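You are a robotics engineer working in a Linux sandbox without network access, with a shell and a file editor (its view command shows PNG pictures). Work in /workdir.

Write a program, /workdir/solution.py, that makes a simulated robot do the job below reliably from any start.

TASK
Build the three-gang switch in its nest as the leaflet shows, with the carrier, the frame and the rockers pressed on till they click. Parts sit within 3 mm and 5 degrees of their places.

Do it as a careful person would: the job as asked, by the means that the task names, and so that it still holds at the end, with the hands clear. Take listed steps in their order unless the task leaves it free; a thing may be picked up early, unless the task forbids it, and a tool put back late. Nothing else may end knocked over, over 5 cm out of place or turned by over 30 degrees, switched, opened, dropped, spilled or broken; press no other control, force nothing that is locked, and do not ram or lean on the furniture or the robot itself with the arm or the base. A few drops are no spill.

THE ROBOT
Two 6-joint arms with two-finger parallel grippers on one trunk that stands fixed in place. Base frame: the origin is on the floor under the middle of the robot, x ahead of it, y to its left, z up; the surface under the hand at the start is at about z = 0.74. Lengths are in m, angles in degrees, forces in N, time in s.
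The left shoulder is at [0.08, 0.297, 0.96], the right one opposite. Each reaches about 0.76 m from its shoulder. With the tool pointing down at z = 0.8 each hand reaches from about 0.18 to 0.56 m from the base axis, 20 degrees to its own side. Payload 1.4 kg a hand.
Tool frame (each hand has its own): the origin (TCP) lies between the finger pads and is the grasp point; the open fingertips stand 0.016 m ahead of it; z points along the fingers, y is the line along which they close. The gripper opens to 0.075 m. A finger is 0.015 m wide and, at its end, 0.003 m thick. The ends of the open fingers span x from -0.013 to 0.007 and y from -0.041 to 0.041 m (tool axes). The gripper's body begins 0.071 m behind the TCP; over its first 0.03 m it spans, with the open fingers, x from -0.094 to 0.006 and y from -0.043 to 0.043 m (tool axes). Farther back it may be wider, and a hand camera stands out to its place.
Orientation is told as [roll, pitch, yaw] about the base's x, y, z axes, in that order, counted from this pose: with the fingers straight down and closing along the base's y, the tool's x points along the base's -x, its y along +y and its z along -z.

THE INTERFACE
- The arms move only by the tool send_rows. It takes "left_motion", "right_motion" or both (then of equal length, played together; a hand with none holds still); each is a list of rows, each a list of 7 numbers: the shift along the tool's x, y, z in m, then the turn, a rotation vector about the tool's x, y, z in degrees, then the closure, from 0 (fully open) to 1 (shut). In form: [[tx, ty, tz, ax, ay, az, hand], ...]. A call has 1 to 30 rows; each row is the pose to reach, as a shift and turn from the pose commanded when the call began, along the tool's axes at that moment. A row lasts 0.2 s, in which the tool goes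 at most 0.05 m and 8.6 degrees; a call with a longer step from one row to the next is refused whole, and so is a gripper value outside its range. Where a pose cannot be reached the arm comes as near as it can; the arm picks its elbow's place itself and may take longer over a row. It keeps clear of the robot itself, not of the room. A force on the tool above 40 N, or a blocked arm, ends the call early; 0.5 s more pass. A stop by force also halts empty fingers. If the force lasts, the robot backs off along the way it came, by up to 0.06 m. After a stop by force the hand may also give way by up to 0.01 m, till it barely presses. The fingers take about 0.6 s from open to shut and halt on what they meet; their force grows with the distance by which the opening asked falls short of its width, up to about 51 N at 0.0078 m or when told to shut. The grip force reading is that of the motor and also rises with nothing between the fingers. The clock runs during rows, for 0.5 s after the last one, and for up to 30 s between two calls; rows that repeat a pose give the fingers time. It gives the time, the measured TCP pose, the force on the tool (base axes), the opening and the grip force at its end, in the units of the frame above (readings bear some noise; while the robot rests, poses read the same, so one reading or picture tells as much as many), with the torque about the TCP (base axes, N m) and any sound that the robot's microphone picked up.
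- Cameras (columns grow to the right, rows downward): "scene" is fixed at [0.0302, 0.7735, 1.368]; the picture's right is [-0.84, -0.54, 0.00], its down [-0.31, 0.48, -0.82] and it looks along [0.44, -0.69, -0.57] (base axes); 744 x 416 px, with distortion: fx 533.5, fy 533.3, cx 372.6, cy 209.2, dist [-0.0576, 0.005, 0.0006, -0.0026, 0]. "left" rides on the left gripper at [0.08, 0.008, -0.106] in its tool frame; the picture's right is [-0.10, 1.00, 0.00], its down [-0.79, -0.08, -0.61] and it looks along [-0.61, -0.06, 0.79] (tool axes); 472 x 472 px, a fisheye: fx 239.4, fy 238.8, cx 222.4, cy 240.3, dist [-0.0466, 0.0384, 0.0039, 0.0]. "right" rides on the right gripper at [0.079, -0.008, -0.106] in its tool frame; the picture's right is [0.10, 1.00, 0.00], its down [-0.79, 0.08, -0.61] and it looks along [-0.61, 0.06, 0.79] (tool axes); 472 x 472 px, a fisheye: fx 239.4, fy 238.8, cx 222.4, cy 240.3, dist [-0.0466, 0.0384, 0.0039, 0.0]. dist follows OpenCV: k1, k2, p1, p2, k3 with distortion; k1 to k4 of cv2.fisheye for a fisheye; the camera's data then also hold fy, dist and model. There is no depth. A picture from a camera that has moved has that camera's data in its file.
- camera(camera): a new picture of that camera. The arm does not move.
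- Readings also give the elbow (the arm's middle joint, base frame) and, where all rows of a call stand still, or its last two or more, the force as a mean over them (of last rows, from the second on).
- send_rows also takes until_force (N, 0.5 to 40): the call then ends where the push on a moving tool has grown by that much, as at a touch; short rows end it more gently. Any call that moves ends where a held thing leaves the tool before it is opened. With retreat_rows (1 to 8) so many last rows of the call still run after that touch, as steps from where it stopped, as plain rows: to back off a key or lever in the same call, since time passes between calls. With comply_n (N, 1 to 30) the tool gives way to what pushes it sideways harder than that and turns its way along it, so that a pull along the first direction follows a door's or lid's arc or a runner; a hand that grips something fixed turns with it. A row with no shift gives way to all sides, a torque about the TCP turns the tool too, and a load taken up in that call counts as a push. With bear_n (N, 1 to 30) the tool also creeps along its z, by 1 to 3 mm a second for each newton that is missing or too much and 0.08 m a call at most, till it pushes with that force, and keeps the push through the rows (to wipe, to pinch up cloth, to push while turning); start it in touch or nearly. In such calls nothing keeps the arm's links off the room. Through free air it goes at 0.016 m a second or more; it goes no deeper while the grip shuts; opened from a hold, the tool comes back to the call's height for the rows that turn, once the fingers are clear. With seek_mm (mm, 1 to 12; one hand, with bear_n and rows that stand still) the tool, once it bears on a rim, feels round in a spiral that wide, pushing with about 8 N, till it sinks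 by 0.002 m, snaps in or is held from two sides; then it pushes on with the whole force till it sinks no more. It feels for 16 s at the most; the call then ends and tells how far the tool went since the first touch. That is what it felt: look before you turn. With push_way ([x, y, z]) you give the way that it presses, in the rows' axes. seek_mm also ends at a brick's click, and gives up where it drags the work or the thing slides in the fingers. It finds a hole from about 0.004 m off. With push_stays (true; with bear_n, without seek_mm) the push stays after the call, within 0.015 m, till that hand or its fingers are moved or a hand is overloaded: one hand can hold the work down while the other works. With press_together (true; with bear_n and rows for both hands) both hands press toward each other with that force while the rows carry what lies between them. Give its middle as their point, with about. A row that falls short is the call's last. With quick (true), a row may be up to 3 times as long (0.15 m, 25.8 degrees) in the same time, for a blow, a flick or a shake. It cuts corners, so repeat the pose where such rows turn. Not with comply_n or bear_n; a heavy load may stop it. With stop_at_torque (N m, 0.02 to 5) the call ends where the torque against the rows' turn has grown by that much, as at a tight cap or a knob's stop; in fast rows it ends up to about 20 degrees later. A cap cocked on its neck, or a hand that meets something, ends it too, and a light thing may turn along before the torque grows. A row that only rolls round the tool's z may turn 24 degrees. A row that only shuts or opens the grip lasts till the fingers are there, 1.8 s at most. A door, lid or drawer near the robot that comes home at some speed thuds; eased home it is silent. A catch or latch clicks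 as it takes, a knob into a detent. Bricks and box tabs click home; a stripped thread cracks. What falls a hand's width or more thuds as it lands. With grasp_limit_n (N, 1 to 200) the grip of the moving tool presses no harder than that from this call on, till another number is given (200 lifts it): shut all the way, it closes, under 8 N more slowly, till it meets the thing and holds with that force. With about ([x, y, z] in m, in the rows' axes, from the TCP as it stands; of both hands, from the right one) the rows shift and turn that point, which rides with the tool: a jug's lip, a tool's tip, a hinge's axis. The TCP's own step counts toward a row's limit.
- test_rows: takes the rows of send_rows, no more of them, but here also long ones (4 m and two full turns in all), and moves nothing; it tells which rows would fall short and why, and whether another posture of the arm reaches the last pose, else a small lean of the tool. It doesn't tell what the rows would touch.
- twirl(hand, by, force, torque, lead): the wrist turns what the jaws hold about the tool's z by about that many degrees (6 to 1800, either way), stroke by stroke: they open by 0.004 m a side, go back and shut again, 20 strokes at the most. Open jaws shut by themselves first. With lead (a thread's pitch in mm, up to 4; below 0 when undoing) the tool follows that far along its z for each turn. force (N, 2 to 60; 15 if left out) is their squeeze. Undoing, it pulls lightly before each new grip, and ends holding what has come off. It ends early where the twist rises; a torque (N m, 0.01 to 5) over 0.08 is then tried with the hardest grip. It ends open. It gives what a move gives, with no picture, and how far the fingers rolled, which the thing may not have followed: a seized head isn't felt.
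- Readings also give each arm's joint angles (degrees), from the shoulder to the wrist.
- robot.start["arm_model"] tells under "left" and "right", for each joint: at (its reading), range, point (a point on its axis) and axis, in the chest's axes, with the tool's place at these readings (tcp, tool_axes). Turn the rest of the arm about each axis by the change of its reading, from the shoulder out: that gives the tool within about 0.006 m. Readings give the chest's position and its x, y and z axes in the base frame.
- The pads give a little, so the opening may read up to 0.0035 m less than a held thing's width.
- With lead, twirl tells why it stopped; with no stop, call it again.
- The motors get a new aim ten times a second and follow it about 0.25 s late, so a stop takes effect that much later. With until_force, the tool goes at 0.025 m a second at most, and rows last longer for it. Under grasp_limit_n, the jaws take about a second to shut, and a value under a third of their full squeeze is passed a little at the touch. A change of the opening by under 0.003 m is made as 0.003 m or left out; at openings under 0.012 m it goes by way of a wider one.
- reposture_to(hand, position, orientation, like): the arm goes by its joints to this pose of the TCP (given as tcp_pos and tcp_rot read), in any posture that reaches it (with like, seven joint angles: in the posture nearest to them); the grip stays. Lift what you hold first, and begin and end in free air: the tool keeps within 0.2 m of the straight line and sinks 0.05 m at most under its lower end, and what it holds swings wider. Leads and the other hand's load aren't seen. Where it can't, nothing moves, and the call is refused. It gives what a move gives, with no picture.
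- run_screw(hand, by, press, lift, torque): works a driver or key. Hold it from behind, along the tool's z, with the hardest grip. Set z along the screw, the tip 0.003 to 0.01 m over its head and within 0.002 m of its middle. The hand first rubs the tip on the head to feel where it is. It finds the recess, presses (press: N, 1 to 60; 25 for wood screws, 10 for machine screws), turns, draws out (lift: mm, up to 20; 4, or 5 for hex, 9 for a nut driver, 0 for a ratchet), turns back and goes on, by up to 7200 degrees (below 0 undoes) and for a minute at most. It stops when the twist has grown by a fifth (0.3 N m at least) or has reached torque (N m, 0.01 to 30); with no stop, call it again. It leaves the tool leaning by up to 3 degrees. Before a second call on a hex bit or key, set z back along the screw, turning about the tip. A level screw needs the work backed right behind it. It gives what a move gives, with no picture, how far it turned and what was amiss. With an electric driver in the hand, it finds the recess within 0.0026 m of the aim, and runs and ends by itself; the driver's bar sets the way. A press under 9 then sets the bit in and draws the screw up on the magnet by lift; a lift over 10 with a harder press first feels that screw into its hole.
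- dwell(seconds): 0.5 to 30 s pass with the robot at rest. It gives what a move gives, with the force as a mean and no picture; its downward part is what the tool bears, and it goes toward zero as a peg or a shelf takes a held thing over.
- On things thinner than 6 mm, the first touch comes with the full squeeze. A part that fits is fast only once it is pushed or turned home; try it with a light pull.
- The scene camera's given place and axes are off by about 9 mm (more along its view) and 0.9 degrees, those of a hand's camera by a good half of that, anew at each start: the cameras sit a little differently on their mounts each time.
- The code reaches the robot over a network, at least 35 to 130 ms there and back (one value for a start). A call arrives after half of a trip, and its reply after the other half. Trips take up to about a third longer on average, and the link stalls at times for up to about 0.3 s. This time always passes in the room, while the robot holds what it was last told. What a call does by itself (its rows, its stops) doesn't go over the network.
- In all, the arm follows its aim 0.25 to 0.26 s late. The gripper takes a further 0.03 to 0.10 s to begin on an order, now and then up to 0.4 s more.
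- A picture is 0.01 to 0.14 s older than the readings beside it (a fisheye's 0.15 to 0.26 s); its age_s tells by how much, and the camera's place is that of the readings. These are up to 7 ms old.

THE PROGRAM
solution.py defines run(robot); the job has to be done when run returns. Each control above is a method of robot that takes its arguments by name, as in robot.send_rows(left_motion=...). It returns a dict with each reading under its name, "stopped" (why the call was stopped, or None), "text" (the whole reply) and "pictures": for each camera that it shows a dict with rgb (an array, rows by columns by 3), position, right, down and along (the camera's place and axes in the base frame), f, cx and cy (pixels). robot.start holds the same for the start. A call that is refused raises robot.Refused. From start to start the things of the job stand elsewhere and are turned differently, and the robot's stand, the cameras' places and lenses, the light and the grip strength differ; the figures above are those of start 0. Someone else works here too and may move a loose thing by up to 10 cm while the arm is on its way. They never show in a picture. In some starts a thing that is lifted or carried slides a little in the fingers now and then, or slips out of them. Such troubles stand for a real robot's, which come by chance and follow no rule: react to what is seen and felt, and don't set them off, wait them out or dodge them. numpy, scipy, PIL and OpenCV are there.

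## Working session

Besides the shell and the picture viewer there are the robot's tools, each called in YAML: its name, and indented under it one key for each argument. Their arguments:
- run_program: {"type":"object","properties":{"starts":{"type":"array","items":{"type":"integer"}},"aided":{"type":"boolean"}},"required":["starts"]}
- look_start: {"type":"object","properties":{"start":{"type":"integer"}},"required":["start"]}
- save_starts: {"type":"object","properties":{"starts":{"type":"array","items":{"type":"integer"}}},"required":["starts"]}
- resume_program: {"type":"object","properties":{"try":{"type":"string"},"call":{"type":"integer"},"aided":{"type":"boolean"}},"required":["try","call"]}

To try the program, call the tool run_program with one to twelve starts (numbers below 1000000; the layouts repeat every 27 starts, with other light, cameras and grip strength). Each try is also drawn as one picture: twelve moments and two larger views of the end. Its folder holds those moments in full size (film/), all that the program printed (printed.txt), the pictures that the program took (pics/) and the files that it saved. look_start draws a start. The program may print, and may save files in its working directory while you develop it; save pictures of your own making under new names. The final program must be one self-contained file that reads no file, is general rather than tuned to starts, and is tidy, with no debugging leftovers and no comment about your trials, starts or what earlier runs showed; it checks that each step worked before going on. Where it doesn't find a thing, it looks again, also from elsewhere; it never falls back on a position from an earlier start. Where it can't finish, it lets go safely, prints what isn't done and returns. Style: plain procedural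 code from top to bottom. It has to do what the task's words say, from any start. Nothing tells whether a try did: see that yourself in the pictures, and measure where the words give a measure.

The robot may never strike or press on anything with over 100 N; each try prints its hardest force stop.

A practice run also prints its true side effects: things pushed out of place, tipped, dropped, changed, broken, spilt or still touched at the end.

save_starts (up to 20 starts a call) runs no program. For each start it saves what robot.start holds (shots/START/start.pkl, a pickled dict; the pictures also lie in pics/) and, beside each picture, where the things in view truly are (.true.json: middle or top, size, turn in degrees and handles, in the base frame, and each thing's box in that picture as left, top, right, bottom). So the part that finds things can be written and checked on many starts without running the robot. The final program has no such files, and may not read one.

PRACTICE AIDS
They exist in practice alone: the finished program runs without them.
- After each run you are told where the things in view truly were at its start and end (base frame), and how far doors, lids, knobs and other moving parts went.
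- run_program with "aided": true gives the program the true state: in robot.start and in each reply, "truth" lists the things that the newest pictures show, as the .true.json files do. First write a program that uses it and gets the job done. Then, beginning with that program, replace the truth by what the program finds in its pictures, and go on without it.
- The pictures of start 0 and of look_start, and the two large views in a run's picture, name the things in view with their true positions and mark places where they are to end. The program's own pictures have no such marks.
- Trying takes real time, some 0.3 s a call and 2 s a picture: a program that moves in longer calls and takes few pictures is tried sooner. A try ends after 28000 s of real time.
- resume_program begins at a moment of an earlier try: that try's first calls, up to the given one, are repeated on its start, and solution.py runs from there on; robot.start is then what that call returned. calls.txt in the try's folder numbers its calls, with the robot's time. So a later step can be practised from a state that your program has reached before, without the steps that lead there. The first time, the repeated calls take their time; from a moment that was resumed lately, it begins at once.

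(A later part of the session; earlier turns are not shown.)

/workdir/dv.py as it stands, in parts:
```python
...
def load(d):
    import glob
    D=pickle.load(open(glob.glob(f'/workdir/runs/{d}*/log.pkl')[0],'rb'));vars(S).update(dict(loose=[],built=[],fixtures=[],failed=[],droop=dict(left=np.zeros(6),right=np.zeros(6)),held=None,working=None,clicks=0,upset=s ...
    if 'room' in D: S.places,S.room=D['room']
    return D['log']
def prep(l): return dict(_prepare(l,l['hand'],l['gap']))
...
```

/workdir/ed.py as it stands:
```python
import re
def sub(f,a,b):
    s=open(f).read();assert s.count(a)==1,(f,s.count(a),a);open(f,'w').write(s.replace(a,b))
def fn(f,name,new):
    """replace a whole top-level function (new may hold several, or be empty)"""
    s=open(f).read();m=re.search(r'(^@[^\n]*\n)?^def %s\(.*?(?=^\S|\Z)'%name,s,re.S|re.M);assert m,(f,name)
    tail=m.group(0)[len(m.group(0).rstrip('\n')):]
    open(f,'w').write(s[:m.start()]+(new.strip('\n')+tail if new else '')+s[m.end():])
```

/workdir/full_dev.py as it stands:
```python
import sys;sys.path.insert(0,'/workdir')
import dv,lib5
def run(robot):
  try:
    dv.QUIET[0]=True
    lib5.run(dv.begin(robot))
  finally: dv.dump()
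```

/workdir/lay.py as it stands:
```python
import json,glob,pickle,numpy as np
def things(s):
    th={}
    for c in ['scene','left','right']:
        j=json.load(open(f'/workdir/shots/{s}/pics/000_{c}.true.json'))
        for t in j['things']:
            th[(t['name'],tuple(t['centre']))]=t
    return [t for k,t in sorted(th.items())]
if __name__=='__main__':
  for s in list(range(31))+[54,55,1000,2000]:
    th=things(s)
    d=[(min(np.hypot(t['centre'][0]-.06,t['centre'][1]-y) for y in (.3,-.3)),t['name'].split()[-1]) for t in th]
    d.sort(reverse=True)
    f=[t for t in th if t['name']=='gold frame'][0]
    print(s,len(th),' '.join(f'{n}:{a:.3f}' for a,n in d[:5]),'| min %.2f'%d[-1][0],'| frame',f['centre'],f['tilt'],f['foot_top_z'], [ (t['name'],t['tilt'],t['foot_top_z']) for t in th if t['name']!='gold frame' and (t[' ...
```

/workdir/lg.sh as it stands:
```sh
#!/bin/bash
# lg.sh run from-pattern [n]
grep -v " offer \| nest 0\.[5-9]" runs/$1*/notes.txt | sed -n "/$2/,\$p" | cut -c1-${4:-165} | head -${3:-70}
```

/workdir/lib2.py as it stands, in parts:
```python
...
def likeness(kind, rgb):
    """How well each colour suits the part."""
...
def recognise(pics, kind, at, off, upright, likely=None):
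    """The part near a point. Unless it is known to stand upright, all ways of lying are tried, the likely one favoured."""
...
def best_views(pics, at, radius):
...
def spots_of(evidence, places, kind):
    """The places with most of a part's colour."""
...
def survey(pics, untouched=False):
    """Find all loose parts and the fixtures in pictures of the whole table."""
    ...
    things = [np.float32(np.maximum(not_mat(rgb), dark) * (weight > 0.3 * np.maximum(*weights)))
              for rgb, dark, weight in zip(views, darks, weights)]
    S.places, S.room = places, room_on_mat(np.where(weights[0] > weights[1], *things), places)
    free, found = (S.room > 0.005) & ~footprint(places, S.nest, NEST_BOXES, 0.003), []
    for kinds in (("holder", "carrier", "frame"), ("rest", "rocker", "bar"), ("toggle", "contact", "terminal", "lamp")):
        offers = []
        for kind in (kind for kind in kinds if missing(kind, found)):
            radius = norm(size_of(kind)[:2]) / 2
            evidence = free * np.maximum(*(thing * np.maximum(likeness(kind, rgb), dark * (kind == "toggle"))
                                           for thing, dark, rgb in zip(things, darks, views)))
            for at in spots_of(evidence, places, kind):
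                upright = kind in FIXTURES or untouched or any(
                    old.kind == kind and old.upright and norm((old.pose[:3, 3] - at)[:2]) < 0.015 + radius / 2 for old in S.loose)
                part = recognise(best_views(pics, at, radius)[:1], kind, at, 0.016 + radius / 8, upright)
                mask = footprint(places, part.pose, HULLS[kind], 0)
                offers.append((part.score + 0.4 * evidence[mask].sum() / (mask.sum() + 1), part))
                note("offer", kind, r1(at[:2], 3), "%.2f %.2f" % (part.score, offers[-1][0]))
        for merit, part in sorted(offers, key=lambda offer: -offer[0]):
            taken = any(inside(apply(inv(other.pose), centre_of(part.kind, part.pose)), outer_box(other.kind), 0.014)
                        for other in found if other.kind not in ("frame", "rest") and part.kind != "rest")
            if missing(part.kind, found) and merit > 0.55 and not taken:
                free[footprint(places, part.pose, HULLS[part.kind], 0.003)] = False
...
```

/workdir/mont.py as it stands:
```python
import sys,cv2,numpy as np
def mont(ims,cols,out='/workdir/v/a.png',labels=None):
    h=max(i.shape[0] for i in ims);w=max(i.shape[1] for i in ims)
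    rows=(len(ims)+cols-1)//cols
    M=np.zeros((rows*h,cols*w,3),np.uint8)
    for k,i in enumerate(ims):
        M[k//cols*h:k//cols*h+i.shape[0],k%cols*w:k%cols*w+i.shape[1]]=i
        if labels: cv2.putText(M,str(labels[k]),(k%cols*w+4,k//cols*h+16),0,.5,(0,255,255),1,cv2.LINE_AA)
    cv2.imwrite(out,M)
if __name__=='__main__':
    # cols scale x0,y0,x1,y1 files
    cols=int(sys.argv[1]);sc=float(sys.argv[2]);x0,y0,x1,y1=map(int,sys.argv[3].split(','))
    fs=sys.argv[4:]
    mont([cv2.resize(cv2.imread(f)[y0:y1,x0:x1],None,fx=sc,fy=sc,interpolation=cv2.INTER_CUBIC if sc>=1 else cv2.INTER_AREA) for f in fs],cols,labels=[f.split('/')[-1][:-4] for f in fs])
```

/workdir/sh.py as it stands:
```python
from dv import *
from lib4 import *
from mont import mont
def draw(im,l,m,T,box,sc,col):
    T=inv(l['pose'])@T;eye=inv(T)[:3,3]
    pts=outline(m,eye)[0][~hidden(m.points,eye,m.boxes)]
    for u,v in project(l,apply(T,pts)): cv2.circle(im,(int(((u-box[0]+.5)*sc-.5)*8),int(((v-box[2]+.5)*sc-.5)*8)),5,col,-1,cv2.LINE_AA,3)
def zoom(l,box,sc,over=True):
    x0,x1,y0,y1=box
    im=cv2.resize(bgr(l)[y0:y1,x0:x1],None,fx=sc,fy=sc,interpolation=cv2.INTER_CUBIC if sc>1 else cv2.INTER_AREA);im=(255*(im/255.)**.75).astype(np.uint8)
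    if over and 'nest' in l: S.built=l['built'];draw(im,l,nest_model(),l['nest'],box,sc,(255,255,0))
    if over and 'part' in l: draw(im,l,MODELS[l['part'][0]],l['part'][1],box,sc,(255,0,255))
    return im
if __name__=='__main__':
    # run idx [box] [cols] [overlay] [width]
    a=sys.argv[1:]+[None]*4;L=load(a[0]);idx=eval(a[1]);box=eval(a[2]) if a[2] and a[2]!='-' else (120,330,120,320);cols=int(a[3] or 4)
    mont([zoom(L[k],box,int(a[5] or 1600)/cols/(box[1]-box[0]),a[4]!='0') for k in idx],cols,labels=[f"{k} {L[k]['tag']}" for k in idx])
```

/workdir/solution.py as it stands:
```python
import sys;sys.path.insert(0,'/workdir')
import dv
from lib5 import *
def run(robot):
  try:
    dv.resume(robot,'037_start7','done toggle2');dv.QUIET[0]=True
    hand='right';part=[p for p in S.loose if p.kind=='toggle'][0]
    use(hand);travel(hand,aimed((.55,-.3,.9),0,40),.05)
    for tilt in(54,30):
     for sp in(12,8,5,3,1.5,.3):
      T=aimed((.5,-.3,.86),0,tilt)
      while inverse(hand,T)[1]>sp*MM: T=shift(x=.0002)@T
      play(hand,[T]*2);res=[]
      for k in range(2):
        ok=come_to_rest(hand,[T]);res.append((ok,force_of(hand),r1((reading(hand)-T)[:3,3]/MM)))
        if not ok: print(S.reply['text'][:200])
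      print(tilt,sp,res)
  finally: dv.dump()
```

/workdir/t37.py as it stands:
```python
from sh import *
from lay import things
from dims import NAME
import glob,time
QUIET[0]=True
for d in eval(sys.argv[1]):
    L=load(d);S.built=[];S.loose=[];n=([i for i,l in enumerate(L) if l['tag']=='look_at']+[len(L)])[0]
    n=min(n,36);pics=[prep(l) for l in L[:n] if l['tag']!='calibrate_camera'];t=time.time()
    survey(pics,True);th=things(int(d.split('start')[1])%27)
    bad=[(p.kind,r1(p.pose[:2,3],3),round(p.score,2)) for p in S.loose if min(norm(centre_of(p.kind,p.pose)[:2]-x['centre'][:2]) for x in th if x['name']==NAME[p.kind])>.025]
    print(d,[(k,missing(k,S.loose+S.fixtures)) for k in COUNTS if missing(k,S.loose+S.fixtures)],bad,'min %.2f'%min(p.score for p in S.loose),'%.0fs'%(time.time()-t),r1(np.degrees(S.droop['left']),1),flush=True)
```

```bash
cd /workdir && cat > t38.py <<'E'
from sh import *
L=load(sys.argv[1]);S.built=[];S.loose=[];n=([i for i,l in enumerate(L) if l['tag']=='look_at']+[len(L)])[0]
n=min(n,36);pics=[prep(l) for l in L[:n] if l['tag']!='calibrate_camera']
QUIET[0]=True
survey(pics,True)
print('\n'.join(x for x in NOTES if sys.argv[2] in x))
from lay import things
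print([(t['name'],t['centre']) for t in things(int(sys.argv[1].split('start')[1])%27) if sys.argv[2] in t['name']])
E
python t38.py 037_start7 toggle; python t38.py 030_start81 toggle; python t38.py 036_start84 rocker
```

```text
0/-1 offer toggle [0.398, -0.02] 0.69 1.03
0/-1 offer toggle [0.348, -0.044] 0.77 1.03
0/-1 offer toggle [0.744, -0.052] 0.35 0.35
0/-1 offer toggle [0.636, -0.186] 0.39 0.54
0/-1 offer toggle [0.634, -0.264] 0.36 0.52
0/-1 offer toggle [0.636, -0.238] 0.45 0.45
0/-1 offer toggle [0.634, -0.212] 0.38 0.52
[('plunger toggle', [0.348, -0.039, 0.753]), ('plunger toggle', [0.395, -0.016, 0.753]), ('plunger toggle', [0.731, -0.028, 0.753]), ('toggle carrier', [0.521, 0.45, 0.749])]
0/-1 offer toggle [0.688, -0.102] 0.60 0.90
0/-1 offer toggle [0.542, -0.226] 0.80 1.11
0/-1 offer toggle [0.374, -0.368] 0.76 1.07
0/-1 offer toggle [0.592, -0.102] 0.30 0.47
0/-1 offer toggle [0.584, -0.128] 0.45 0.59
0/-1 offer toggle [0.586, -0.154] 0.35 0.46
0/-1 offer toggle [0.538, 0.162] 0.20 0.31
[('plunger toggle', [0.378, -0.369, 0.753]), ('plunger toggle', [0.542, -0.225, 0.753]), ('toggle carrier', [0.367, 0.029, 0.749])]
0/-1 offer rocker [0.684, -0.14] 0.73 1.07
0/-1 offer rocker [0.328, -0.116] 0.92 1.28
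0/-1 offer rocker [0.494, -0.384] 0.61 0.74
0/-1 offer rocker [0.654, -0.17] 0.73 1.07
0/-1 offer rocker [0.714, -0.11] 0.78 1.12
0/-1 offer rocker [0.662, -0.104] 0.41 0.42
0/-1 offer rocker [0.722, -0.158] 0.73 1.07
[('white rocker', [0.335, -0.108, 0.746]), ('white rocker', [0.511, -0.364, 0.746]), ('white rocker', [0.697, -0.122, 0.746])]
```

```bash
cd /workdir && python - <<'E'
from ed import *
sub('lib2.py','''            evidence = free * np.maximum(*(thing * np.maximum(likeness(kind, rgb), dark * (kind == "toggle"))
                                           for thing, dark, rgb in zip(things, darks, views)))
            for at in spots_of(evidence, places, kind):
''','''            evidences = [free * thing * np.maximum(likeness(kind, rgb), dark * (kind == "toggle"))
                         for thing, dark, rgb in zip(things, darks, views)]
            evidence = np.maximum(*evidences)
            for at in spots_of(evidence, places, kind):
                near = norm(places - at, axis=2) < radius
                shares = {hand: own[near].sum() for hand, own in zip(HANDS, evidences)}
                showing = [pic for pic in pics if shares[pic["hand"]] > 0.7 * max(shares.values())]
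''')
sub('lib2.py','recognise(best_views(pics, at, radius)[:1]','recognise(best_views(showing, at, radius)[:1]')
E
python t38.py 037_start7 toggle;python t37.py "['037_start7','037_start3','037_start10','037_start25','036_start83','036_start84','036_start85','036_start86','030_start81','030_start82']+['026_start%d'%k for k in (56,57,58,61,64,65,68,72,74,77)]"
```

```text
0/-1 offer toggle [0.398, -0.02] 0.69 1.03
0/-1 offer toggle [0.348, -0.044] 0.68 1.00
0/-1 offer toggle [0.744, -0.052] 0.65 0.88
0/-1 offer toggle [0.636, -0.186] 0.39 0.54
0/-1 offer toggle [0.634, -0.264] 0.36 0.52
0/-1 offer toggle [0.636, -0.238] 0.45 0.45
0/-1 offer toggle [0.634, -0.212] 0.38 0.52
[('plunger toggle', [0.348, -0.039, 0.753]), ('plunger toggle', [0.395, -0.016, 0.753]), ('plunger toggle', [0.731, -0.028, 0.753]), ('toggle carrier', [0.521, 0.45, 0.749])]
037_start7 [] [] min 0.65 7s [-0.0, 0.1, -0.0, 0.1, 0.0, -0.0]
037_start3 [] [] min 0.61 6s [0.0, -0.1, 0.4, -0.1, 0.0, -0.0]
037_start10 [] [] min 0.73 7s [-0.0, -0.0, 0.0, 0.1, 0.1, -0.0]
037_start25 [] [] min 0.69 7s [-0.0, 0.1, 0.1, 0.0, 0.0, -0.0]
036_start83 [] [] min 0.64 8s [0.0, 0.4, -0.3, 0.2, 0.0, -0.1]
036_start84 [] [('rocker', [0.49, -0.385], np.float64(0.61))] min 0.61 8s [0.0, 0.2, -0.0, 0.1, 0.0, -0.1]
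036_start85 [] [] min 0.63 8s [-0.0, -0.1, 0.5, -0.1, 0.0, 0.1]
036_start86 [] [] min 0.56 8s [-0.0, 0.2, -0.1, 0.1, 0.0, 0.0]
030_start81 [] [('toggle', [0.68, -0.101], np.float64(0.6))] min 0.60 7s [0.1, -0.0, -0.0, 0.1, -0.0, 0.1]
030_start82 [] [] min 0.72 8s [0.2, -0.8, 1.0, -0.6, -0.1, 0.0]
026_start56 [] [] min 0.64 6s [0.0, 0.0, 0.0, 0.0, 0.0, 0.0]
026_start57 [] [('carrier', [0.691, 0.512], np.float64(0.91)), ('rocker', [0.689, -0.148], np.float64(0.73))] min 0.56 7s [0.0, 0.0, 0.0, 0.0, 0.0, 0.0]
026_start58 [] [] min 0.67 6s [0.0, 0.0, 0.0, 0.0, 0.0, 0.0]
026_start61 [] [] min 0.68 6s [0.0, 0.0, 0.0, 0.0, 0.0, 0.0]
026_start64 [] [] min 0.73 7s [0.0, 0.0, 0.0, 0.0, 0.0, 0.0]
026_start65 [] [] min 0.68 8s [0.0, 0.0, 0.0, 0.0, 0.0, 0.0]
026_start68 [] [] min 0.69 7s [0.0, 0.0, 0.0, 0.0, 0.0, 0.0]
026_start72 [] [] min 0.63 7s [0.0, 0.0, 0.0, 0.0, 0.0, 0.0]
026_start74 [] [] min 0.63 6s [0.0, 0.0, 0.0, 0.0, 0.0, 0.0]
026_start77 [] [] min 0.64 7s [0.0, 0.0, 0.0, 0.0, 0.0, 0.0]
```

```bash
cd /workdir && cp full_dev.py solution.py && python -c "import dv,lib5"
```

```text
(no output)
```

run_program:
  starts: [108,109,110,111,112,113,114,115,116]
  aided: true

```text
start 108: the program ran to its end; ended at 242 s after 113 calls; force stops 0; side effects: none; picture: runs/040_start108/film.png
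truly, at the start (base frame, m): common bar middle [0.653, 0.076, 0.749], turned 15.0 degrees; neon lamp block middle [0.644, 0.028, 0.749], turned 40.0 degrees; screw terminal middle [0.6, 0.144, 0.749], turned -125.0 degrees; seesaw contact middle [0.326, 0.359, 0.749], turned -108.0 degrees; plunger toggle middle [0.542, -0.225, 0.753], turned -173.0 degrees; screw terminal middle [0.53, 0.501, 0.749], turned -2.0 degrees; seesaw contact middle [0.453, 0.32, 0.749], turned 1.0 degrees; plunger toggle middle [0.378, -0.369, 0.753], turned 17.0 degrees; screw terminal middle [0.635, 0.348, 0.749], turned -46.0 degrees; seesaw contact middle [0.545, 0.161, 0.749], turned 6.0 degrees; plunger toggle middle [0.685, -0.1, 0.753], turned 121.0 degrees; toggle carrier middle [0.367, 0.029, 0.749], turned -115.0 degrees; gold frame middle [0.41, -0.134, 0.744], turned 74.0 degrees; white rocker middle [0.677, -0.05, 0.746], turned -100.0 degrees; white rocker middle [0.612, -0.038, 0.746], turned -159.0 degrees; white rocker middle [0.36, -0.086, 0.746], turned 22.0 degrees
truly, at the end (base frame, m): common bar middle [0.535, 0.029, 0.768], turned -90.0 degrees; neon lamp block middle [0.644, 0.028, 0.749], turned 40.0 degrees; screw terminal middle [0.6, 0.144, 0.749], turned -125.0 degrees; seesaw contact middle [0.326, 0.359, 0.749], turned -108.0 degrees; plunger toggle middle [0.542, -0.225, 0.753], turned -173.0 degrees; screw terminal middle [0.53, 0.501, 0.749], turned -2.0 degrees; seesaw contact middle [0.453, 0.32, 0.749], turned 1.0 degrees; plunger toggle middle [0.378, -0.369, 0.753], turned 17.0 degrees; screw terminal middle [0.635, 0.348, 0.749], turned -46.0 degrees; seesaw contact middle [0.545, 0.161, 0.749], turned 6.0 degrees; plunger toggle middle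 [0.685, -0.1, 0.753], turned 121.0 degrees; toggle carrier middle [0.367, 0.029, 0.749], turned -115.0 degrees; gold frame middle [0.41, -0.134, 0.744], turned 74.0 degrees; white rocker middle [0.677, -0.05, 0.746], turned -100.0 degrees; white rocker middle [0.612, -0.038, 0.746], turned -159.0 degrees; white rocker middle [0.36, -0.086, 0.746], turned 22.0 degrees
Not built in: bar 1, contact 1, contact 2, contact 3, terminal 1, terminal 2, terminal 3, lamp 1, carrier 1, toggle 1, toggle 2, toggle 3, frame 1, rocker 1, rocker 2, rocker 3

start 109: the program ran to its end; ended at 1352 s after 550 calls; force stops 0; side effects: none; picture: runs/040_start109/film.png
truly, at the start (base frame, m): common bar middle [0.467, 0.367, 0.749], turned 105.0 degrees; neon lamp block middle [0.567, 0.134, 0.749], turned -114.0 degrees; screw terminal middle [0.495, -0.117, 0.749], turned 171.0 degrees; seesaw contact middle [0.635, 0.442, 0.749], turned 152.0 degrees; plunger toggle middle [0.362, -0.048, 0.753], turned 148.0 degrees; screw terminal middle [0.656, 0.192, 0.749], turned 142.0 degrees; seesaw contact middle [0.309, 0.12, 0.749], turned 17.0 degrees; plunger toggle middle [0.32, -0.101, 0.753], turned 64.0 degrees; screw terminal middle [0.528, 0.143, 0.749], turned 180.0 degrees; seesaw contact middle [0.419, -0.019, 0.749], turned -109.0 degrees; plunger toggle middle [0.531, -0.085, 0.753], turned -92.0 degrees; toggle carrier middle [0.282, 0.246, 0.749], turned 59.0 degrees; gold frame middle [0.325, -0.363, 0.744], turned 37.0 degrees; white rocker middle [0.285, 0.01, 0.746], turned 129.0 degrees; white rocker middle [0.447, 0.13, 0.746], turned 39.0 degrees; white rocker middle [0.512, -0.186, 0.746], turned -90.0 degrees
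truly, at the end (base frame, m): toggle carrier middle [0.518, 0.03, 0.769], turned -90.0 degrees; gold frame middle [0.518, 0.03, 0.779], turned 90.0 degrees; white rocker middle [0.517, 0.031, 0.787], turned 91.0 degrees; white rocker middle [0.518, 0.0, 0.786], turned 90.0 degrees; white rocker middle [0.518, 0.06, 0.786], turned -90.0 degrees; frame rest middle [0.508, -0.32, 0.747], turned -90.0 degrees
The switch is built.

start 110: the program ran to its end; ended at 1546 s after 632 calls; force stops 0; side effects: none; picture: runs/040_start110/film.png
truly, at the start (base frame, m): common bar middle [0.553, 0.157, 0.749], turned 162.0 degrees; neon lamp block middle [0.632, 0.235, 0.749], turned -19.0 degrees; screw terminal middle [0.539, -0.143, 0.749], turned -109.0 degrees; seesaw contact middle [0.691, -0.13, 0.749], turned 8.0 degrees; plunger toggle middle [0.616, 0.081, 0.753], turned 13.0 degrees; screw terminal middle [0.635, -0.045, 0.749], turned -168.0 degrees; seesaw contact middle [0.471, 0.194, 0.749], turned -98.0 degrees; plunger toggle middle [0.345, -0.078, 0.753], turned 72.0 degrees; screw terminal middle [0.581, -0.017, 0.749], turned -54.0 degrees; seesaw contact middle [0.384, 0.107, 0.749], turned 65.0 degrees; plunger toggle middle [0.633, 0.148, 0.753], turned 171.0 degrees; toggle carrier middle [0.552, 0.412, 0.749], turned -38.0 degrees; gold frame middle [0.367, -0.237, 0.744], turned -68.0 degrees; white rocker middle [0.634, -0.317, 0.746], turned 27.0 degrees; white rocker middle [0.384, 0.055, 0.746], turned -161.0 degrees; white rocker middle [0.436, -0.121, 0.746], turned -179.0 degrees
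truly, at the end (base frame, m): toggle carrier middle [0.518, 0.03, 0.769], turned -90.0 degrees; gold frame middle [0.518, 0.03, 0.779], turned 90.0 degrees; white rocker middle [0.518, 0.06, 0.786], turned 90.0 degrees; white rocker middle [0.518, 0.03, 0.786], turned 90.0 degrees; white rocker middle [0.517, 0.0, 0.786], turned 89.0 degrees; frame rest middle [0.508, -0.32, 0.747], turned -90.0 degrees
The switch is built.

start 111: the program ran to its end; ended at 1818 s after 728 calls; force stops 0; side effects: none; picture: runs/040_start111/film.png
truly, at the start (base frame, m): common bar middle [0.637, 0.178, 0.749], turned 55.0 degrees; neon lamp block middle [0.401, 0.364, 0.749], turned -104.0 degrees; screw terminal middle [0.701, 0.189, 0.749], turned -71.0 degrees; seesaw contact middle [0.28, 0.157, 0.749], turned -72.0 degrees; plunger toggle middle [0.402, 0.053, 0.753], turned -6.0 degrees; screw terminal middle [0.588, 0.18, 0.749], turned -103.0 degrees; seesaw contact middle [0.29, 0.272, 0.749], turned 16.0 degrees; plunger toggle middle [0.398, 0.174, 0.753], turned -80.0 degrees; screw terminal middle [0.646, 0.113, 0.749], turned -33.0 degrees; seesaw contact middle [0.507, 0.266, 0.749], turned 78.0 degrees; plunger toggle middle [0.552, -0.019, 0.753], turned -6.0 degrees; toggle carrier middle [0.674, 0.531, 0.749], turned -62.0 degrees; gold frame middle [0.545, -0.348, 0.751], turned 162.0 degrees; white rocker middle [0.697, -0.122, 0.746], turned 105.0 degrees; white rocker middle [0.335, -0.108, 0.746], turned -124.0 degrees; white rocker middle [0.511, -0.364, 0.746], turned -160.0 degrees
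truly, at the end (base frame, m): toggle carrier middle [0.518, 0.13, 0.769], turned -91.0 degrees; gold frame middle [0.518, 0.13, 0.779], turned -91.0 degrees; white rocker middle [0.518, 0.16, 0.786], turned 89.0 degrees; white rocker middle [0.518, 0.13, 0.786], turned -90.0 degrees; white rocker middle [0.518, 0.1, 0.786], turned -88.0 degrees; frame rest middle [0.508, -0.22, 0.747], turned -90.0 degrees; stripper plate middle [0.393, -0.82, 0.746], turned -93.0 degrees; switch housing middle [0.518, 0.13, 0.757], turned -90.0 degrees
The switch is built.

start 112: the program ran to its end; ended at 1975 s after 777 calls; force stops 0; side effects: none; picture: runs/040_start112/film.png
truly, at the start (base frame, m): common bar middle [0.449, 0.249, 0.749], turned 148.0 degrees; neon lamp block middle [0.636, 0.212, 0.749], turned 53.0 degrees; screw terminal middle [0.51, -0.217, 0.749], turned 179.0 degrees; seesaw contact middle [0.684, 0.173, 0.749], turned -12.0 degrees; plunger toggle middle [0.685, -0.286, 0.753], turned -141.0 degrees; screw terminal middle [0.339, 0.274, 0.749], turned 77.0 degrees; seesaw contact middle [0.453, 0.192, 0.749], turned 129.0 degrees; plunger toggle middle [0.701, -0.24, 0.753], turned 26.0 degrees; screw terminal middle [0.685, 0.209, 0.749], turned -57.0 degrees; seesaw contact middle [0.406, 0.128, 0.749], turned 93.0 degrees; plunger toggle middle [0.446, -0.129, 0.753], turned -16.0 degrees; toggle carrier middle [0.553, 0.289, 0.749], turned 69.0 degrees; gold frame middle [0.293, -0.22, 0.744], turned 39.0 degrees; white rocker middle [0.375, 0.054, 0.746], turned 119.0 degrees; white rocker middle [0.584, 0.159, 0.746], turned 61.0 degrees; white rocker middle [0.324, -0.02, 0.746], turned 35.0 degrees
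truly, at the end (base frame, m): toggle carrier middle [0.518, 0.03, 0.769], turned -90.0 degrees; gold frame middle [0.518, 0.03, 0.779], turned -90.0 degrees; white rocker middle [0.518, 0.0, 0.786], turned 89.0 degrees; white rocker middle [0.518, 0.06, 0.786], turned 90.0 degrees; white rocker middle [0.518, 0.03, 0.786], turned -90.0 degrees; frame rest middle [0.508, -0.32, 0.747], turned -90.0 degrees
The switch is built.

start 113: the program ran to its end; ended at 1446 s after 590 calls; force stops 0; side effects: none; picture: runs/040_start113/film.png
truly, at the start (base frame, m): common bar middle [0.626, 0.14, 0.749], turned -74.0 degrees; neon lamp block middle [0.416, 0.201, 0.749], turned -175.0 degrees; screw terminal middle [0.702, 0.143, 0.749], turned 141.0 degrees; seesaw contact middle [0.527, 0.245, 0.749], turned 101.0 degrees; plunger toggle middle [0.607, -0.371, 0.753], turned 168.0 degrees; screw terminal middle [0.648, 0.229, 0.749], turned -110.0 degrees; seesaw contact middle [0.49, 0.324, 0.749], turned -153.0 degrees; plunger toggle middle [0.709, -0.172, 0.753], turned 140.0 degrees; screw terminal middle [0.483, 0.53, 0.749], turned 138.0 degrees; seesaw contact middle [0.353, 0.303, 0.749], turned 84.0 degrees; plunger toggle middle [0.679, 0.002, 0.753], turned 76.0 degrees; toggle carrier middle [0.616, 0.386, 0.749], turned -138.0 degrees; gold frame middle [0.357, -0.08, 0.751], turned -81.0 degrees; white rocker middle [0.623, 0.058, 0.746], turned 1.0 degrees; white rocker middle [0.322, 0.104, 0.746], turned 69.0 degrees; white rocker middle [0.377, -0.069, 0.746], turned 151.0 degrees
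truly, at the end (base frame, m): toggle carrier middle [0.518, 0.08, 0.769], turned 90.0 degrees; gold frame middle [0.518, 0.08, 0.779], turned -90.0 degrees; white rocker middle [0.518, 0.11, 0.786], turned -88.0 degrees; white rocker middle [0.518, 0.08, 0.786], turned 90.0 degrees; white rocker middle [0.517, 0.05, 0.786], turned 91.0 degrees; frame rest middle [0.508, -0.27, 0.747], turned -90.0 degrees
The switch is built.

start 114: the program ran to its end; ended at 1390 s after 577 calls; force stops 0; side effects: none; picture: runs/040_start114/film.png
truly, at the start (base frame, m): common bar middle [0.324, 0.401, 0.749], turned -30.0 degrees; neon lamp block middle [0.516, 0.197, 0.749], turned -120.0 degrees; screw terminal middle [0.452, 0.324, 0.749], turned -139.0 degrees; seesaw contact middle [0.452, -0.038, 0.749], turned 174.0 degrees; plunger toggle middle [0.53, -0.05, 0.753], turned 41.0 degrees; screw terminal middle [0.344, 0.133, 0.749], turned 170.0 degrees; seesaw contact middle [0.521, 0.255, 0.749], turned 124.0 degrees; plunger toggle middle [0.658, -0.251, 0.753], turned 87.0 degrees; screw terminal middle [0.602, 0.172, 0.749], turned 112.0 degrees; seesaw contact middle [0.477, 0.193, 0.749], turned 68.0 degrees; plunger toggle middle [0.466, -0.118, 0.753], turned 109.0 degrees; toggle carrier middle [0.48, 0.489, 0.749], turned 155.0 degrees; gold frame middle [0.342, 0.035, 0.75], turned -22.0 degrees; white rocker middle [0.353, -0.101, 0.746], turned 128.0 degrees; white rocker middle [0.432, -0.375, 0.746], turned 55.0 degrees; white rocker middle [0.345, 0.028, 0.746], turned 107.0 degrees
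truly, at the end (base frame, m): toggle carrier middle [0.518, 0.08, 0.769], turned 90.0 degrees; gold frame middle [0.518, 0.08, 0.779], turned -90.0 degrees; white rocker middle [0.518, 0.08, 0.787], turned 90.0 degrees; white rocker middle [0.518, 0.05, 0.786], turned 90.0 degrees; white rocker middle [0.518, 0.11, 0.786], turned 90.0 degrees; frame rest middle [0.508, -0.27, 0.747], turned -90.0 degrees
The switch is built.

start 115: the program ran to its end; ended at 423 s after 168 calls; force stops 0; side effects: none; picture: runs/040_start115/film.png
truly, at the start (base frame, m): common bar middle [0.541, -0.176, 0.749], turned 13.0 degrees; neon lamp block middle [0.518, 0.325, 0.749], turned -22.0 degrees; screw terminal middle [0.568, 0.084, 0.749], turned 122.0 degrees; seesaw contact middle [0.487, 0.363, 0.749], turned 57.0 degrees; plunger toggle middle [0.348, -0.039, 0.753], turned 118.0 degrees; screw terminal middle [0.6, 0.28, 0.749], turned -100.0 degrees; seesaw contact middle [0.512, 0.208, 0.749], turned 93.0 degrees; plunger toggle middle [0.731, -0.028, 0.753], turned 124.0 degrees; screw terminal middle [0.669, 0.154, 0.749], turned -42.0 degrees; seesaw contact middle [0.602, 0.238, 0.749], turned -146.0 degrees; plunger toggle middle [0.395, -0.016, 0.753], turned 38.0 degrees; toggle carrier middle [0.521, 0.45, 0.749], turned -20.0 degrees; gold frame middle [0.56, -0.274, 0.744], turned -128.0 degrees; white rocker middle [0.475, -0.114, 0.746], turned 173.0 degrees; white rocker middle [0.434, 0.063, 0.746], turned -49.0 degrees; white rocker middle [0.494, 0.116, 0.746], turned 8.0 degrees
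truly, at the end (base frame, m): common bar middle [0.586, -0.014, 0.768], turned 89.0 degrees; neon lamp block middle [0.518, 0.325, 0.749], turned -22.0 degrees; screw terminal middle [0.568, 0.084, 0.749], turned 122.0 degrees; seesaw contact middle [0.487, 0.363, 0.749], turned 57.0 degrees; plunger toggle middle [0.348, -0.039, 0.753], turned 118.0 degrees; screw terminal middle [0.6, 0.28, 0.749], turned -100.0 degrees; seesaw contact middle [0.512, 0.208, 0.749], turned 93.0 degrees; plunger toggle middle [0.731, -0.028, 0.753], turned 124.0 degrees; screw terminal middle [0.669, 0.154, 0.749], turned -42.0 degrees; seesaw contact middle [0.602, 0.238, 0.749], turned -146.0 degrees; plunger toggle middle [0.395, -0.016, 0.753], turned 38.0 degrees; toggle carrier middle [0.521, 0.45, 0.749], turned -20.0 degrees; gold frame middle [0.56, -0.274, 0.744], turned -128.0 degrees; white rocker middle [0.475, -0.114, 0.746], turned 173.0 degrees; white rocker middle [0.434, 0.063, 0.746], turned -49.0 degrees; white rocker middle [0.494, 0.116, 0.746], turned 8.0 degrees
Not built in: bar 1, contact 1, contact 2, contact 3, terminal 1, terminal 2, terminal 3, lamp 1, carrier 1, toggle 1, toggle 2, toggle 3, frame 1, rocker 1, rocker 2, rocker 3

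start 116: the program ran to its end; ended at 1275 s after 536 calls; force stops 0; side effects: none; picture: runs/040_start116/film.png
truly, at the start (base frame, m): common bar middle [0.362, 0.323, 0.749], turned -127.0 degrees; neon lamp block middle [0.417, 0.297, 0.749], turned 34.0 degrees; screw terminal middle [0.702, 0.43, 0.749], turned 164.0 degrees; seesaw contact middle [0.423, 0.0, 0.749], turned -149.0 degrees; plunger toggle middle [0.463, 0.109, 0.753], turned -147.0 degrees; screw terminal middle [0.583, 0.27, 0.749], turned 53.0 degrees; seesaw contact middle [0.394, 0.07, 0.749], turned 135.0 degrees; plunger toggle middle [0.637, 0.159, 0.753], turned -150.0 degrees; screw terminal middle [0.361, 0.124, 0.749], turned -28.0 degrees; seesaw contact middle [0.537, 0.342, 0.749], turned -136.0 degrees; plunger toggle middle [0.431, -0.051, 0.753], turned -128.0 degrees; toggle carrier middle [0.549, 0.424, 0.749], turned 6.0 degrees; gold frame middle [0.523, -0.302, 0.752], turned -169.0 degrees; white rocker middle [0.58, 0.189, 0.746], turned 82.0 degrees; white rocker middle [0.506, 0.236, 0.746], turned -158.0 degrees; white rocker middle [0.334, 0.08, 0.746], turned -110.0 degrees
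truly, at the end (base frame, m): toggle carrier middle [0.518, 0.08, 0.769], turned -90.0 degrees; gold frame middle [0.518, 0.08, 0.779], turned -90.0 degrees; white rocker middle [0.518, 0.11, 0.786], turned 90.0 degrees; white rocker middle [0.518, 0.05, 0.786], turned 90.0 degrees; white rocker middle [0.518, 0.08, 0.786], turned -91.0 degrees; frame rest middle [0.427, -0.316, 0.747], turned -72.0 degrees
The switch is built.
```

```bash
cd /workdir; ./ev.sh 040
```

```text
#### runs/040_start108
#### runs/040_start109
terminal0 193/69 c.83 [5.1l t36>] p.95 w-1.0 s.74 laid@207/72 c.84 [2.6l t12] p.89 w-1.1 s.64 f1 =-0.1
terminal1 262/88 c.78 [3.2r t21] p.95 w-1.1 s.74 f3 =0.2
lamp0 290/97 c.84 [5.8l sk-12 t27] p.71 w-1.1 s.65 f3 =0.3
carrier0 319/106 c.92 [2.5l t21] p.92 w-1.2 s.88 f3 snap20 =0.3
rocker1 521/159 c.86 [3.2l t18] p.87 w-0.7 s.77 f1 snap28 !heard: pop@542/163 =1.3
#### runs/040_start110
contact0 110/43 c.79 [5.5r t42>] p.28 c.38 [NONE] SURVEY[] c.81 [9.0r sk36 t39] p.41 c.80 [6.8r t36>] p.57 w-0.8 s.34 laid@174/68 c.90 c.90 [2.4l t15] p.83 w-1.0 s.69 f1 =0.5
terminal0 255/93 c.89 c.92 [5.3r t36>] p.95 w-1.0 s.71 laid@275/97 c.79 c.83 [2.6l t12] p.92 w-1.0 s.69 f1 =-0.2
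toggle0 419/139 c.76 [4.2l t30] p.73 w-0.6 s.69 f3 =0.8
rocker0 522/170 c.78 [4.6r t30] p.78 c.84 [4.7r t33] p.79 w-1.1 s.74 f1 snap24 =0.4
#### runs/040_start111
bar0 84/36 c.85 [6.3l t33>] p.89 w-1.2 s.65 laid@103/39 c.84 [2.6l t12] p.87 w-1.0 s.70 f1 =-0.1
contact1 177/62 c.91 [2.3l t12] p.24 c.00 [NONE] SURVEY[] c.87 [2.3l t12] p.82 w-1.1 s.71 f1 =0.4
terminal0 240/88 c.81 [7.2l t45>] p.84 w-1.3 s.62 laid@255/91 c.80 [2.5l t9] p.86 w-1.0 s.70 f1 =0.0
terminal2 285/100 c.75 [5.2l t36>] p.85 w-0.9 s.57 laid@300/103 c.82 [2.5l t12] p.92 w-1.1 s.65 f1 =-0.2
carrier0 378/126 c.93 [5.6l DRAG t50>] p.94 dragged@383/127 c.92 [3.3l DRAG t35>] p.90 dragged@392/130 c.92 [3.0l t27] p.91 w-1.0 s.89 f2 snap24 =0.3
toggle1 481/155 c.82 [2.3l t9] p.70 w-0.5 s.58 f1 =0.1
frame0 505/162 c.83 [6.6r t6>] p.83 w-1.0 s.80 laid@520/165 c.83 c.82 [3.2l t9] p.78 w-0.9 s.69 f2 snap24 =-0.1
rocker0 566/177 c.79 [6.0r t42>] p.75 w-0.6 s.62 laid@585/180 c.88 c.89 [2.4l t12] p.84 w-0.9 s.75 f1 P28 =0.9 snap20 =-0.1
rocker2 643/194 c.79 [5.5r t36] p.80 w-0.6 s.70 f1 =1.9 snap16 =-0.4
rocker1 682/204 c.88 c.88 [2.5l t12] p.80 w-0.9 s.76 f1 P28 =1.1 snap20 =-0.0
#### runs/040_start112
bar0 84/36 c.85 [4.0l t30] p.89 w-1.2 s.71 n.30 SLID@109/44 f5 =0.1
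contact0 120/48 c.76 [5.5l t42>] p.24 c.26^-0.3 [NONE] SURVEY[] c.86 [5.3l t36>] p.80 w-1.0 s.70 laid@174/70 c.90 [2.5l t15] p.88 w-1.2 s.74 f2 =0.6
terminal0 258/95 c.91 [6.3l t48>] p.88 w-1.1 s.66 laid@270/98 c.80 [2.7l t12] p.89 w-1.1 s.64 f1 =0.3
terminal1 328/115 c.73 [2.8l t15] p.95 w-1.1 s.75 f3 =0.1
toggle0 415/139 c.74 [6.4r t42] p.80 w-1.4 s.67 f6 laid@459/151 c.76 [2.5l t15] p.73 w-0.6 s.66 f1 =0.1
toggle1 519/167 c.78 c.75 [4.0l t27] p.78 w-0.6 s.60 f12 laid@578/186 c.77 [4.7l t21] p.69 w-1.2 s.64 f1 =0.4
frame0 608/195 c.85 c.83 [7.1r t-0>] p.76 w-0.8 s.70 laid@626/199 c.85 c.84 [4.0l t24] p.81 w-1.0 s.77 f1 snap24 =-1.0
rocker1 729/226 c.88 c.88 [3.4l t24] p.88 w-0.9 s.82 f1 P28 =1.0 snap12 =0.0
#### runs/040_start113
contact2 134/50 c.93 [2.5l t15] p.86 w-1.2 s.72 f3 =0.4
terminal0 183/66 c.87 [5.6l t48>] p.84 w-1.4 s.78 laid@197/69 c.85 [2.5l t9] p.86 w-1.0 s.66 f1 =-0.2
terminal2 226/78 c.90 [3.7l t30] p.97 w-1.3 s.78 f3 =0.1
lamp0 273/94 c.80 [3.4l t18] p.81 w-1.3 s.74 f5 =0.5
toggle0 341/113 c.80 c.68 [11.6l sk12 t51] p.76 c.76 c.69 [12.4r sk24 t54] p.66 w-1.3 s.68 f1 =0.4
toggle2 384/126 c.69 [9.6r sk-12 t48] p.78 w-1.3 s.61 f5 =0.4
rocker0 474/153 c.85 [4.5l t33] p.82 w-1.1 s.46 f1 P28 =1.8 snap20 =0.1
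rocker2 520/163 c.86 [2.8l t18] p.87 w-0.8 s.85 f1 P28 =1.5 snap16 =0.4
#### runs/040_start114
contact0 106/43 c.88 [2.3l t15] p.13 c.00 [NONE] SURVEY[] c.83 [3.7l t33] p.85 w-1.1 s.61 f1 =0.5
terminal0 222/85 c.76 [3.0l t18] p.92 c.86 [4.4l t36] p.91 w-1.3 s.68 f1 =0.4
toggle1 416/141 c.78^0.4 [14.1r t99>] p.71 w-0.6 s.62 laid@430/144 c.72^0.4 [12.3l t30] p.84 w-0.9 s.77 f1 =0.2
rocker1 543/174 c.93 c.87 [2.4l t12] p.85 w-0.8 s.76 f1 snap28 !heard: pop@569/179 =1.3
#### runs/040_start115
FAILED 84/36 c.79 [7.1r t30] p.81 c.79 [7.1r t30] p.89 c.76 [8.2r t42] p.84 w-1.2 s.74 f11 =inf
#### runs/040_start116
terminal0 179/64 c.87 [5.7l t48>] p.77 w-1.4 s.71 laid@195/67 c.82 [2.5l t9] p.84 w-1.0 s.65 f2 =-0.1
toggle2 357/114 c.58 [2.8l t18] p.52 w-1.0 s.62 f1 =0.2
rocker1 493/150 c.86 [2.5l t12] p.83 w-0.8 s.80 f1 P28 =1.0 snap12 =-0.1
```

```bash
cd /workdir && ./lg.sh 040_start108 "== ready" 40; ./lg.sh 040_start115 "== ready" 70 | tail -42
```

```text
== ready call 82 t 147
84/36 close bar 0.70 [0.648, 0.078] up 1.0 [0.001, -0.003, -0.0]
84/36 PLAN bar 0 5.7 l sk0 way 0 tilt 36 tip [-24.7, 0.0, 13.5] 
86/37 pre 0.82 [0.6 1.6 0.8|-0.2 -0.1 0.2]
93/37 off [-0.3, -0.3, 1.1] jump [0.6, -0.6, 1.3] w -1.2
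94/38 shut 0.70 [1.0 0.1 -0.5|-0.0 -0.1 -0.0]
== held bar0 call 95 t 196
98/39 held 0.58 0.62 0.62 [0.0 -0.0 0.1|-0.0 -0.1 -0.1] 
101/40 miss [-6.6 4.1 9.3|1.0 0.9 0.4]
103/41 miss [1.0 -1.2 0.1|0.8 1.1 0.4]
109/43 after [0.43, 0.46, 0.51, 0.48, 0.48, 0.44, 0.36] warm 0.81 [0.9 -0.6 3.5|0.5 -0.8 -0.2]
111/44 after [0.39, 0.43, 0.47, 0.43, 0.43, 0.39, 0.31] warm 0.81 [0.9 -0.7 3.5|0.4 -1.0 -0.2]
111/44 RESULT bar 0 inf 0
== ready call 82 t 140
84/36 close bar 0.79 [0.533, -0.197] up 1.0 [0.0, 0.003, -0.0]
84/36 PLAN bar 0 7.1 r sk0 way 90 tilt 30 tip [0.0, 4.3, 13.5] 
87/37 pre 0.81 [1.1 -0.5 -1.4|0.0 -0.1 -0.1]
100/39 rests [0.83, 0.31, 0.67]
100/39 close bar 0.79 [0.535, -0.194] up 1.0 [-0.001, 0.001, 0.001]
100/39 PLAN bar 0 7.1 r sk0 way -90 tilt 30 tip [-0.0, -4.3, 13.5] 
103/40 pre 0.89 [0.8 -0.9 -0.8|-0.0 0.1 -0.1]
116/42 rests [0.8, 0.31, 0.64]
116/42 close bar 0.76 [0.534, -0.193] up 1.0 [-0.002, -0.001, 0.001]
116/42 PLAN bar 0 8.2 r sk0 way 0 tilt 42 tip [-24.7, 0.0, 13.5] 
118/43 pre 0.84 [0.8 1.7 -0.5|0.5 0.4 0.3]
122/43 off [-1.0, 0.1, 0.8] jump [0.0, 0.1, -0.1] w -1.2
123/44 shut 0.74 [1.9 -0.2 -0.3|0.1 0.1 0.2]
== held bar0 call 124 t 305
127/45 held 0.66 0.65 0.73 [0.1 -0.0 0.2|-0.0 -0.2 -0.0] 
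130/46 miss [-5.5 0.4 0.5|0.4 0.8 -0.7]
132/47 miss [-5.6 0.2 0.1|0.5 1.5 -0.9]
134/48 miss [-4.9 0.5 -0.3|0.6 2.2 -1.3]
136/49 miss [-5.3 0.1 -0.6|0.7 2.6 -1.4]
139/50 held 0.66 0.59 0.65 [-0.7 0.1 -0.7|-0.0 -5.0 -0.0] 
142/51 miss [-4.7 0.4 0.7|-0.1 0.7 -0.6]
144/52 miss [-5.5 0.1 -0.2|0.6 1.3 -0.8]
146/53 miss [-5.2 0.1 0.1|0.4 1.9 -1.0]
148/54 miss [-5.2 0.1 -0.4|0.5 2.6 -1.3]
151/55 held 0.66 0.41 0.63 [-0.9 0.2 -0.5|-0.0 -5.0 0.0] 
154/56 miss [-6.2 0.8 1.5|-0.0 1.3 -0.6]
156/57 miss [-6.1 0.1 -0.1|0.3 1.8 -0.9]
158/58 miss [-0.1 -0.2 0.4|0.2 1.5 -1.0]
164/60 after [0.37, 0.4, 0.44, 0.43, 0.37, 0.32, 0.3] warm 0.77 [-0.3 -0.4 3.2|0.3 0.5 -0.4]
166/61 after [0.32, 0.34, 0.37, 0.35, 0.32, 0.3, 0.24] warm 0.78 [-0.2 -0.4 3.3|0.2 0.9 -0.4]
166/61 RESULT bar 0 inf 0
```

```bash
cd /workdir && python sh.py 040_start108 "[38,39,40,41,42,43]" "(60,400,60,380)" 3 1 1500 && cp v/a.png v/b.png && python sh.py 040_start115 "[45,46,49,58,59,60]" "(60,400,60,380)" 3 1 1500
```

```text
(no output)
```

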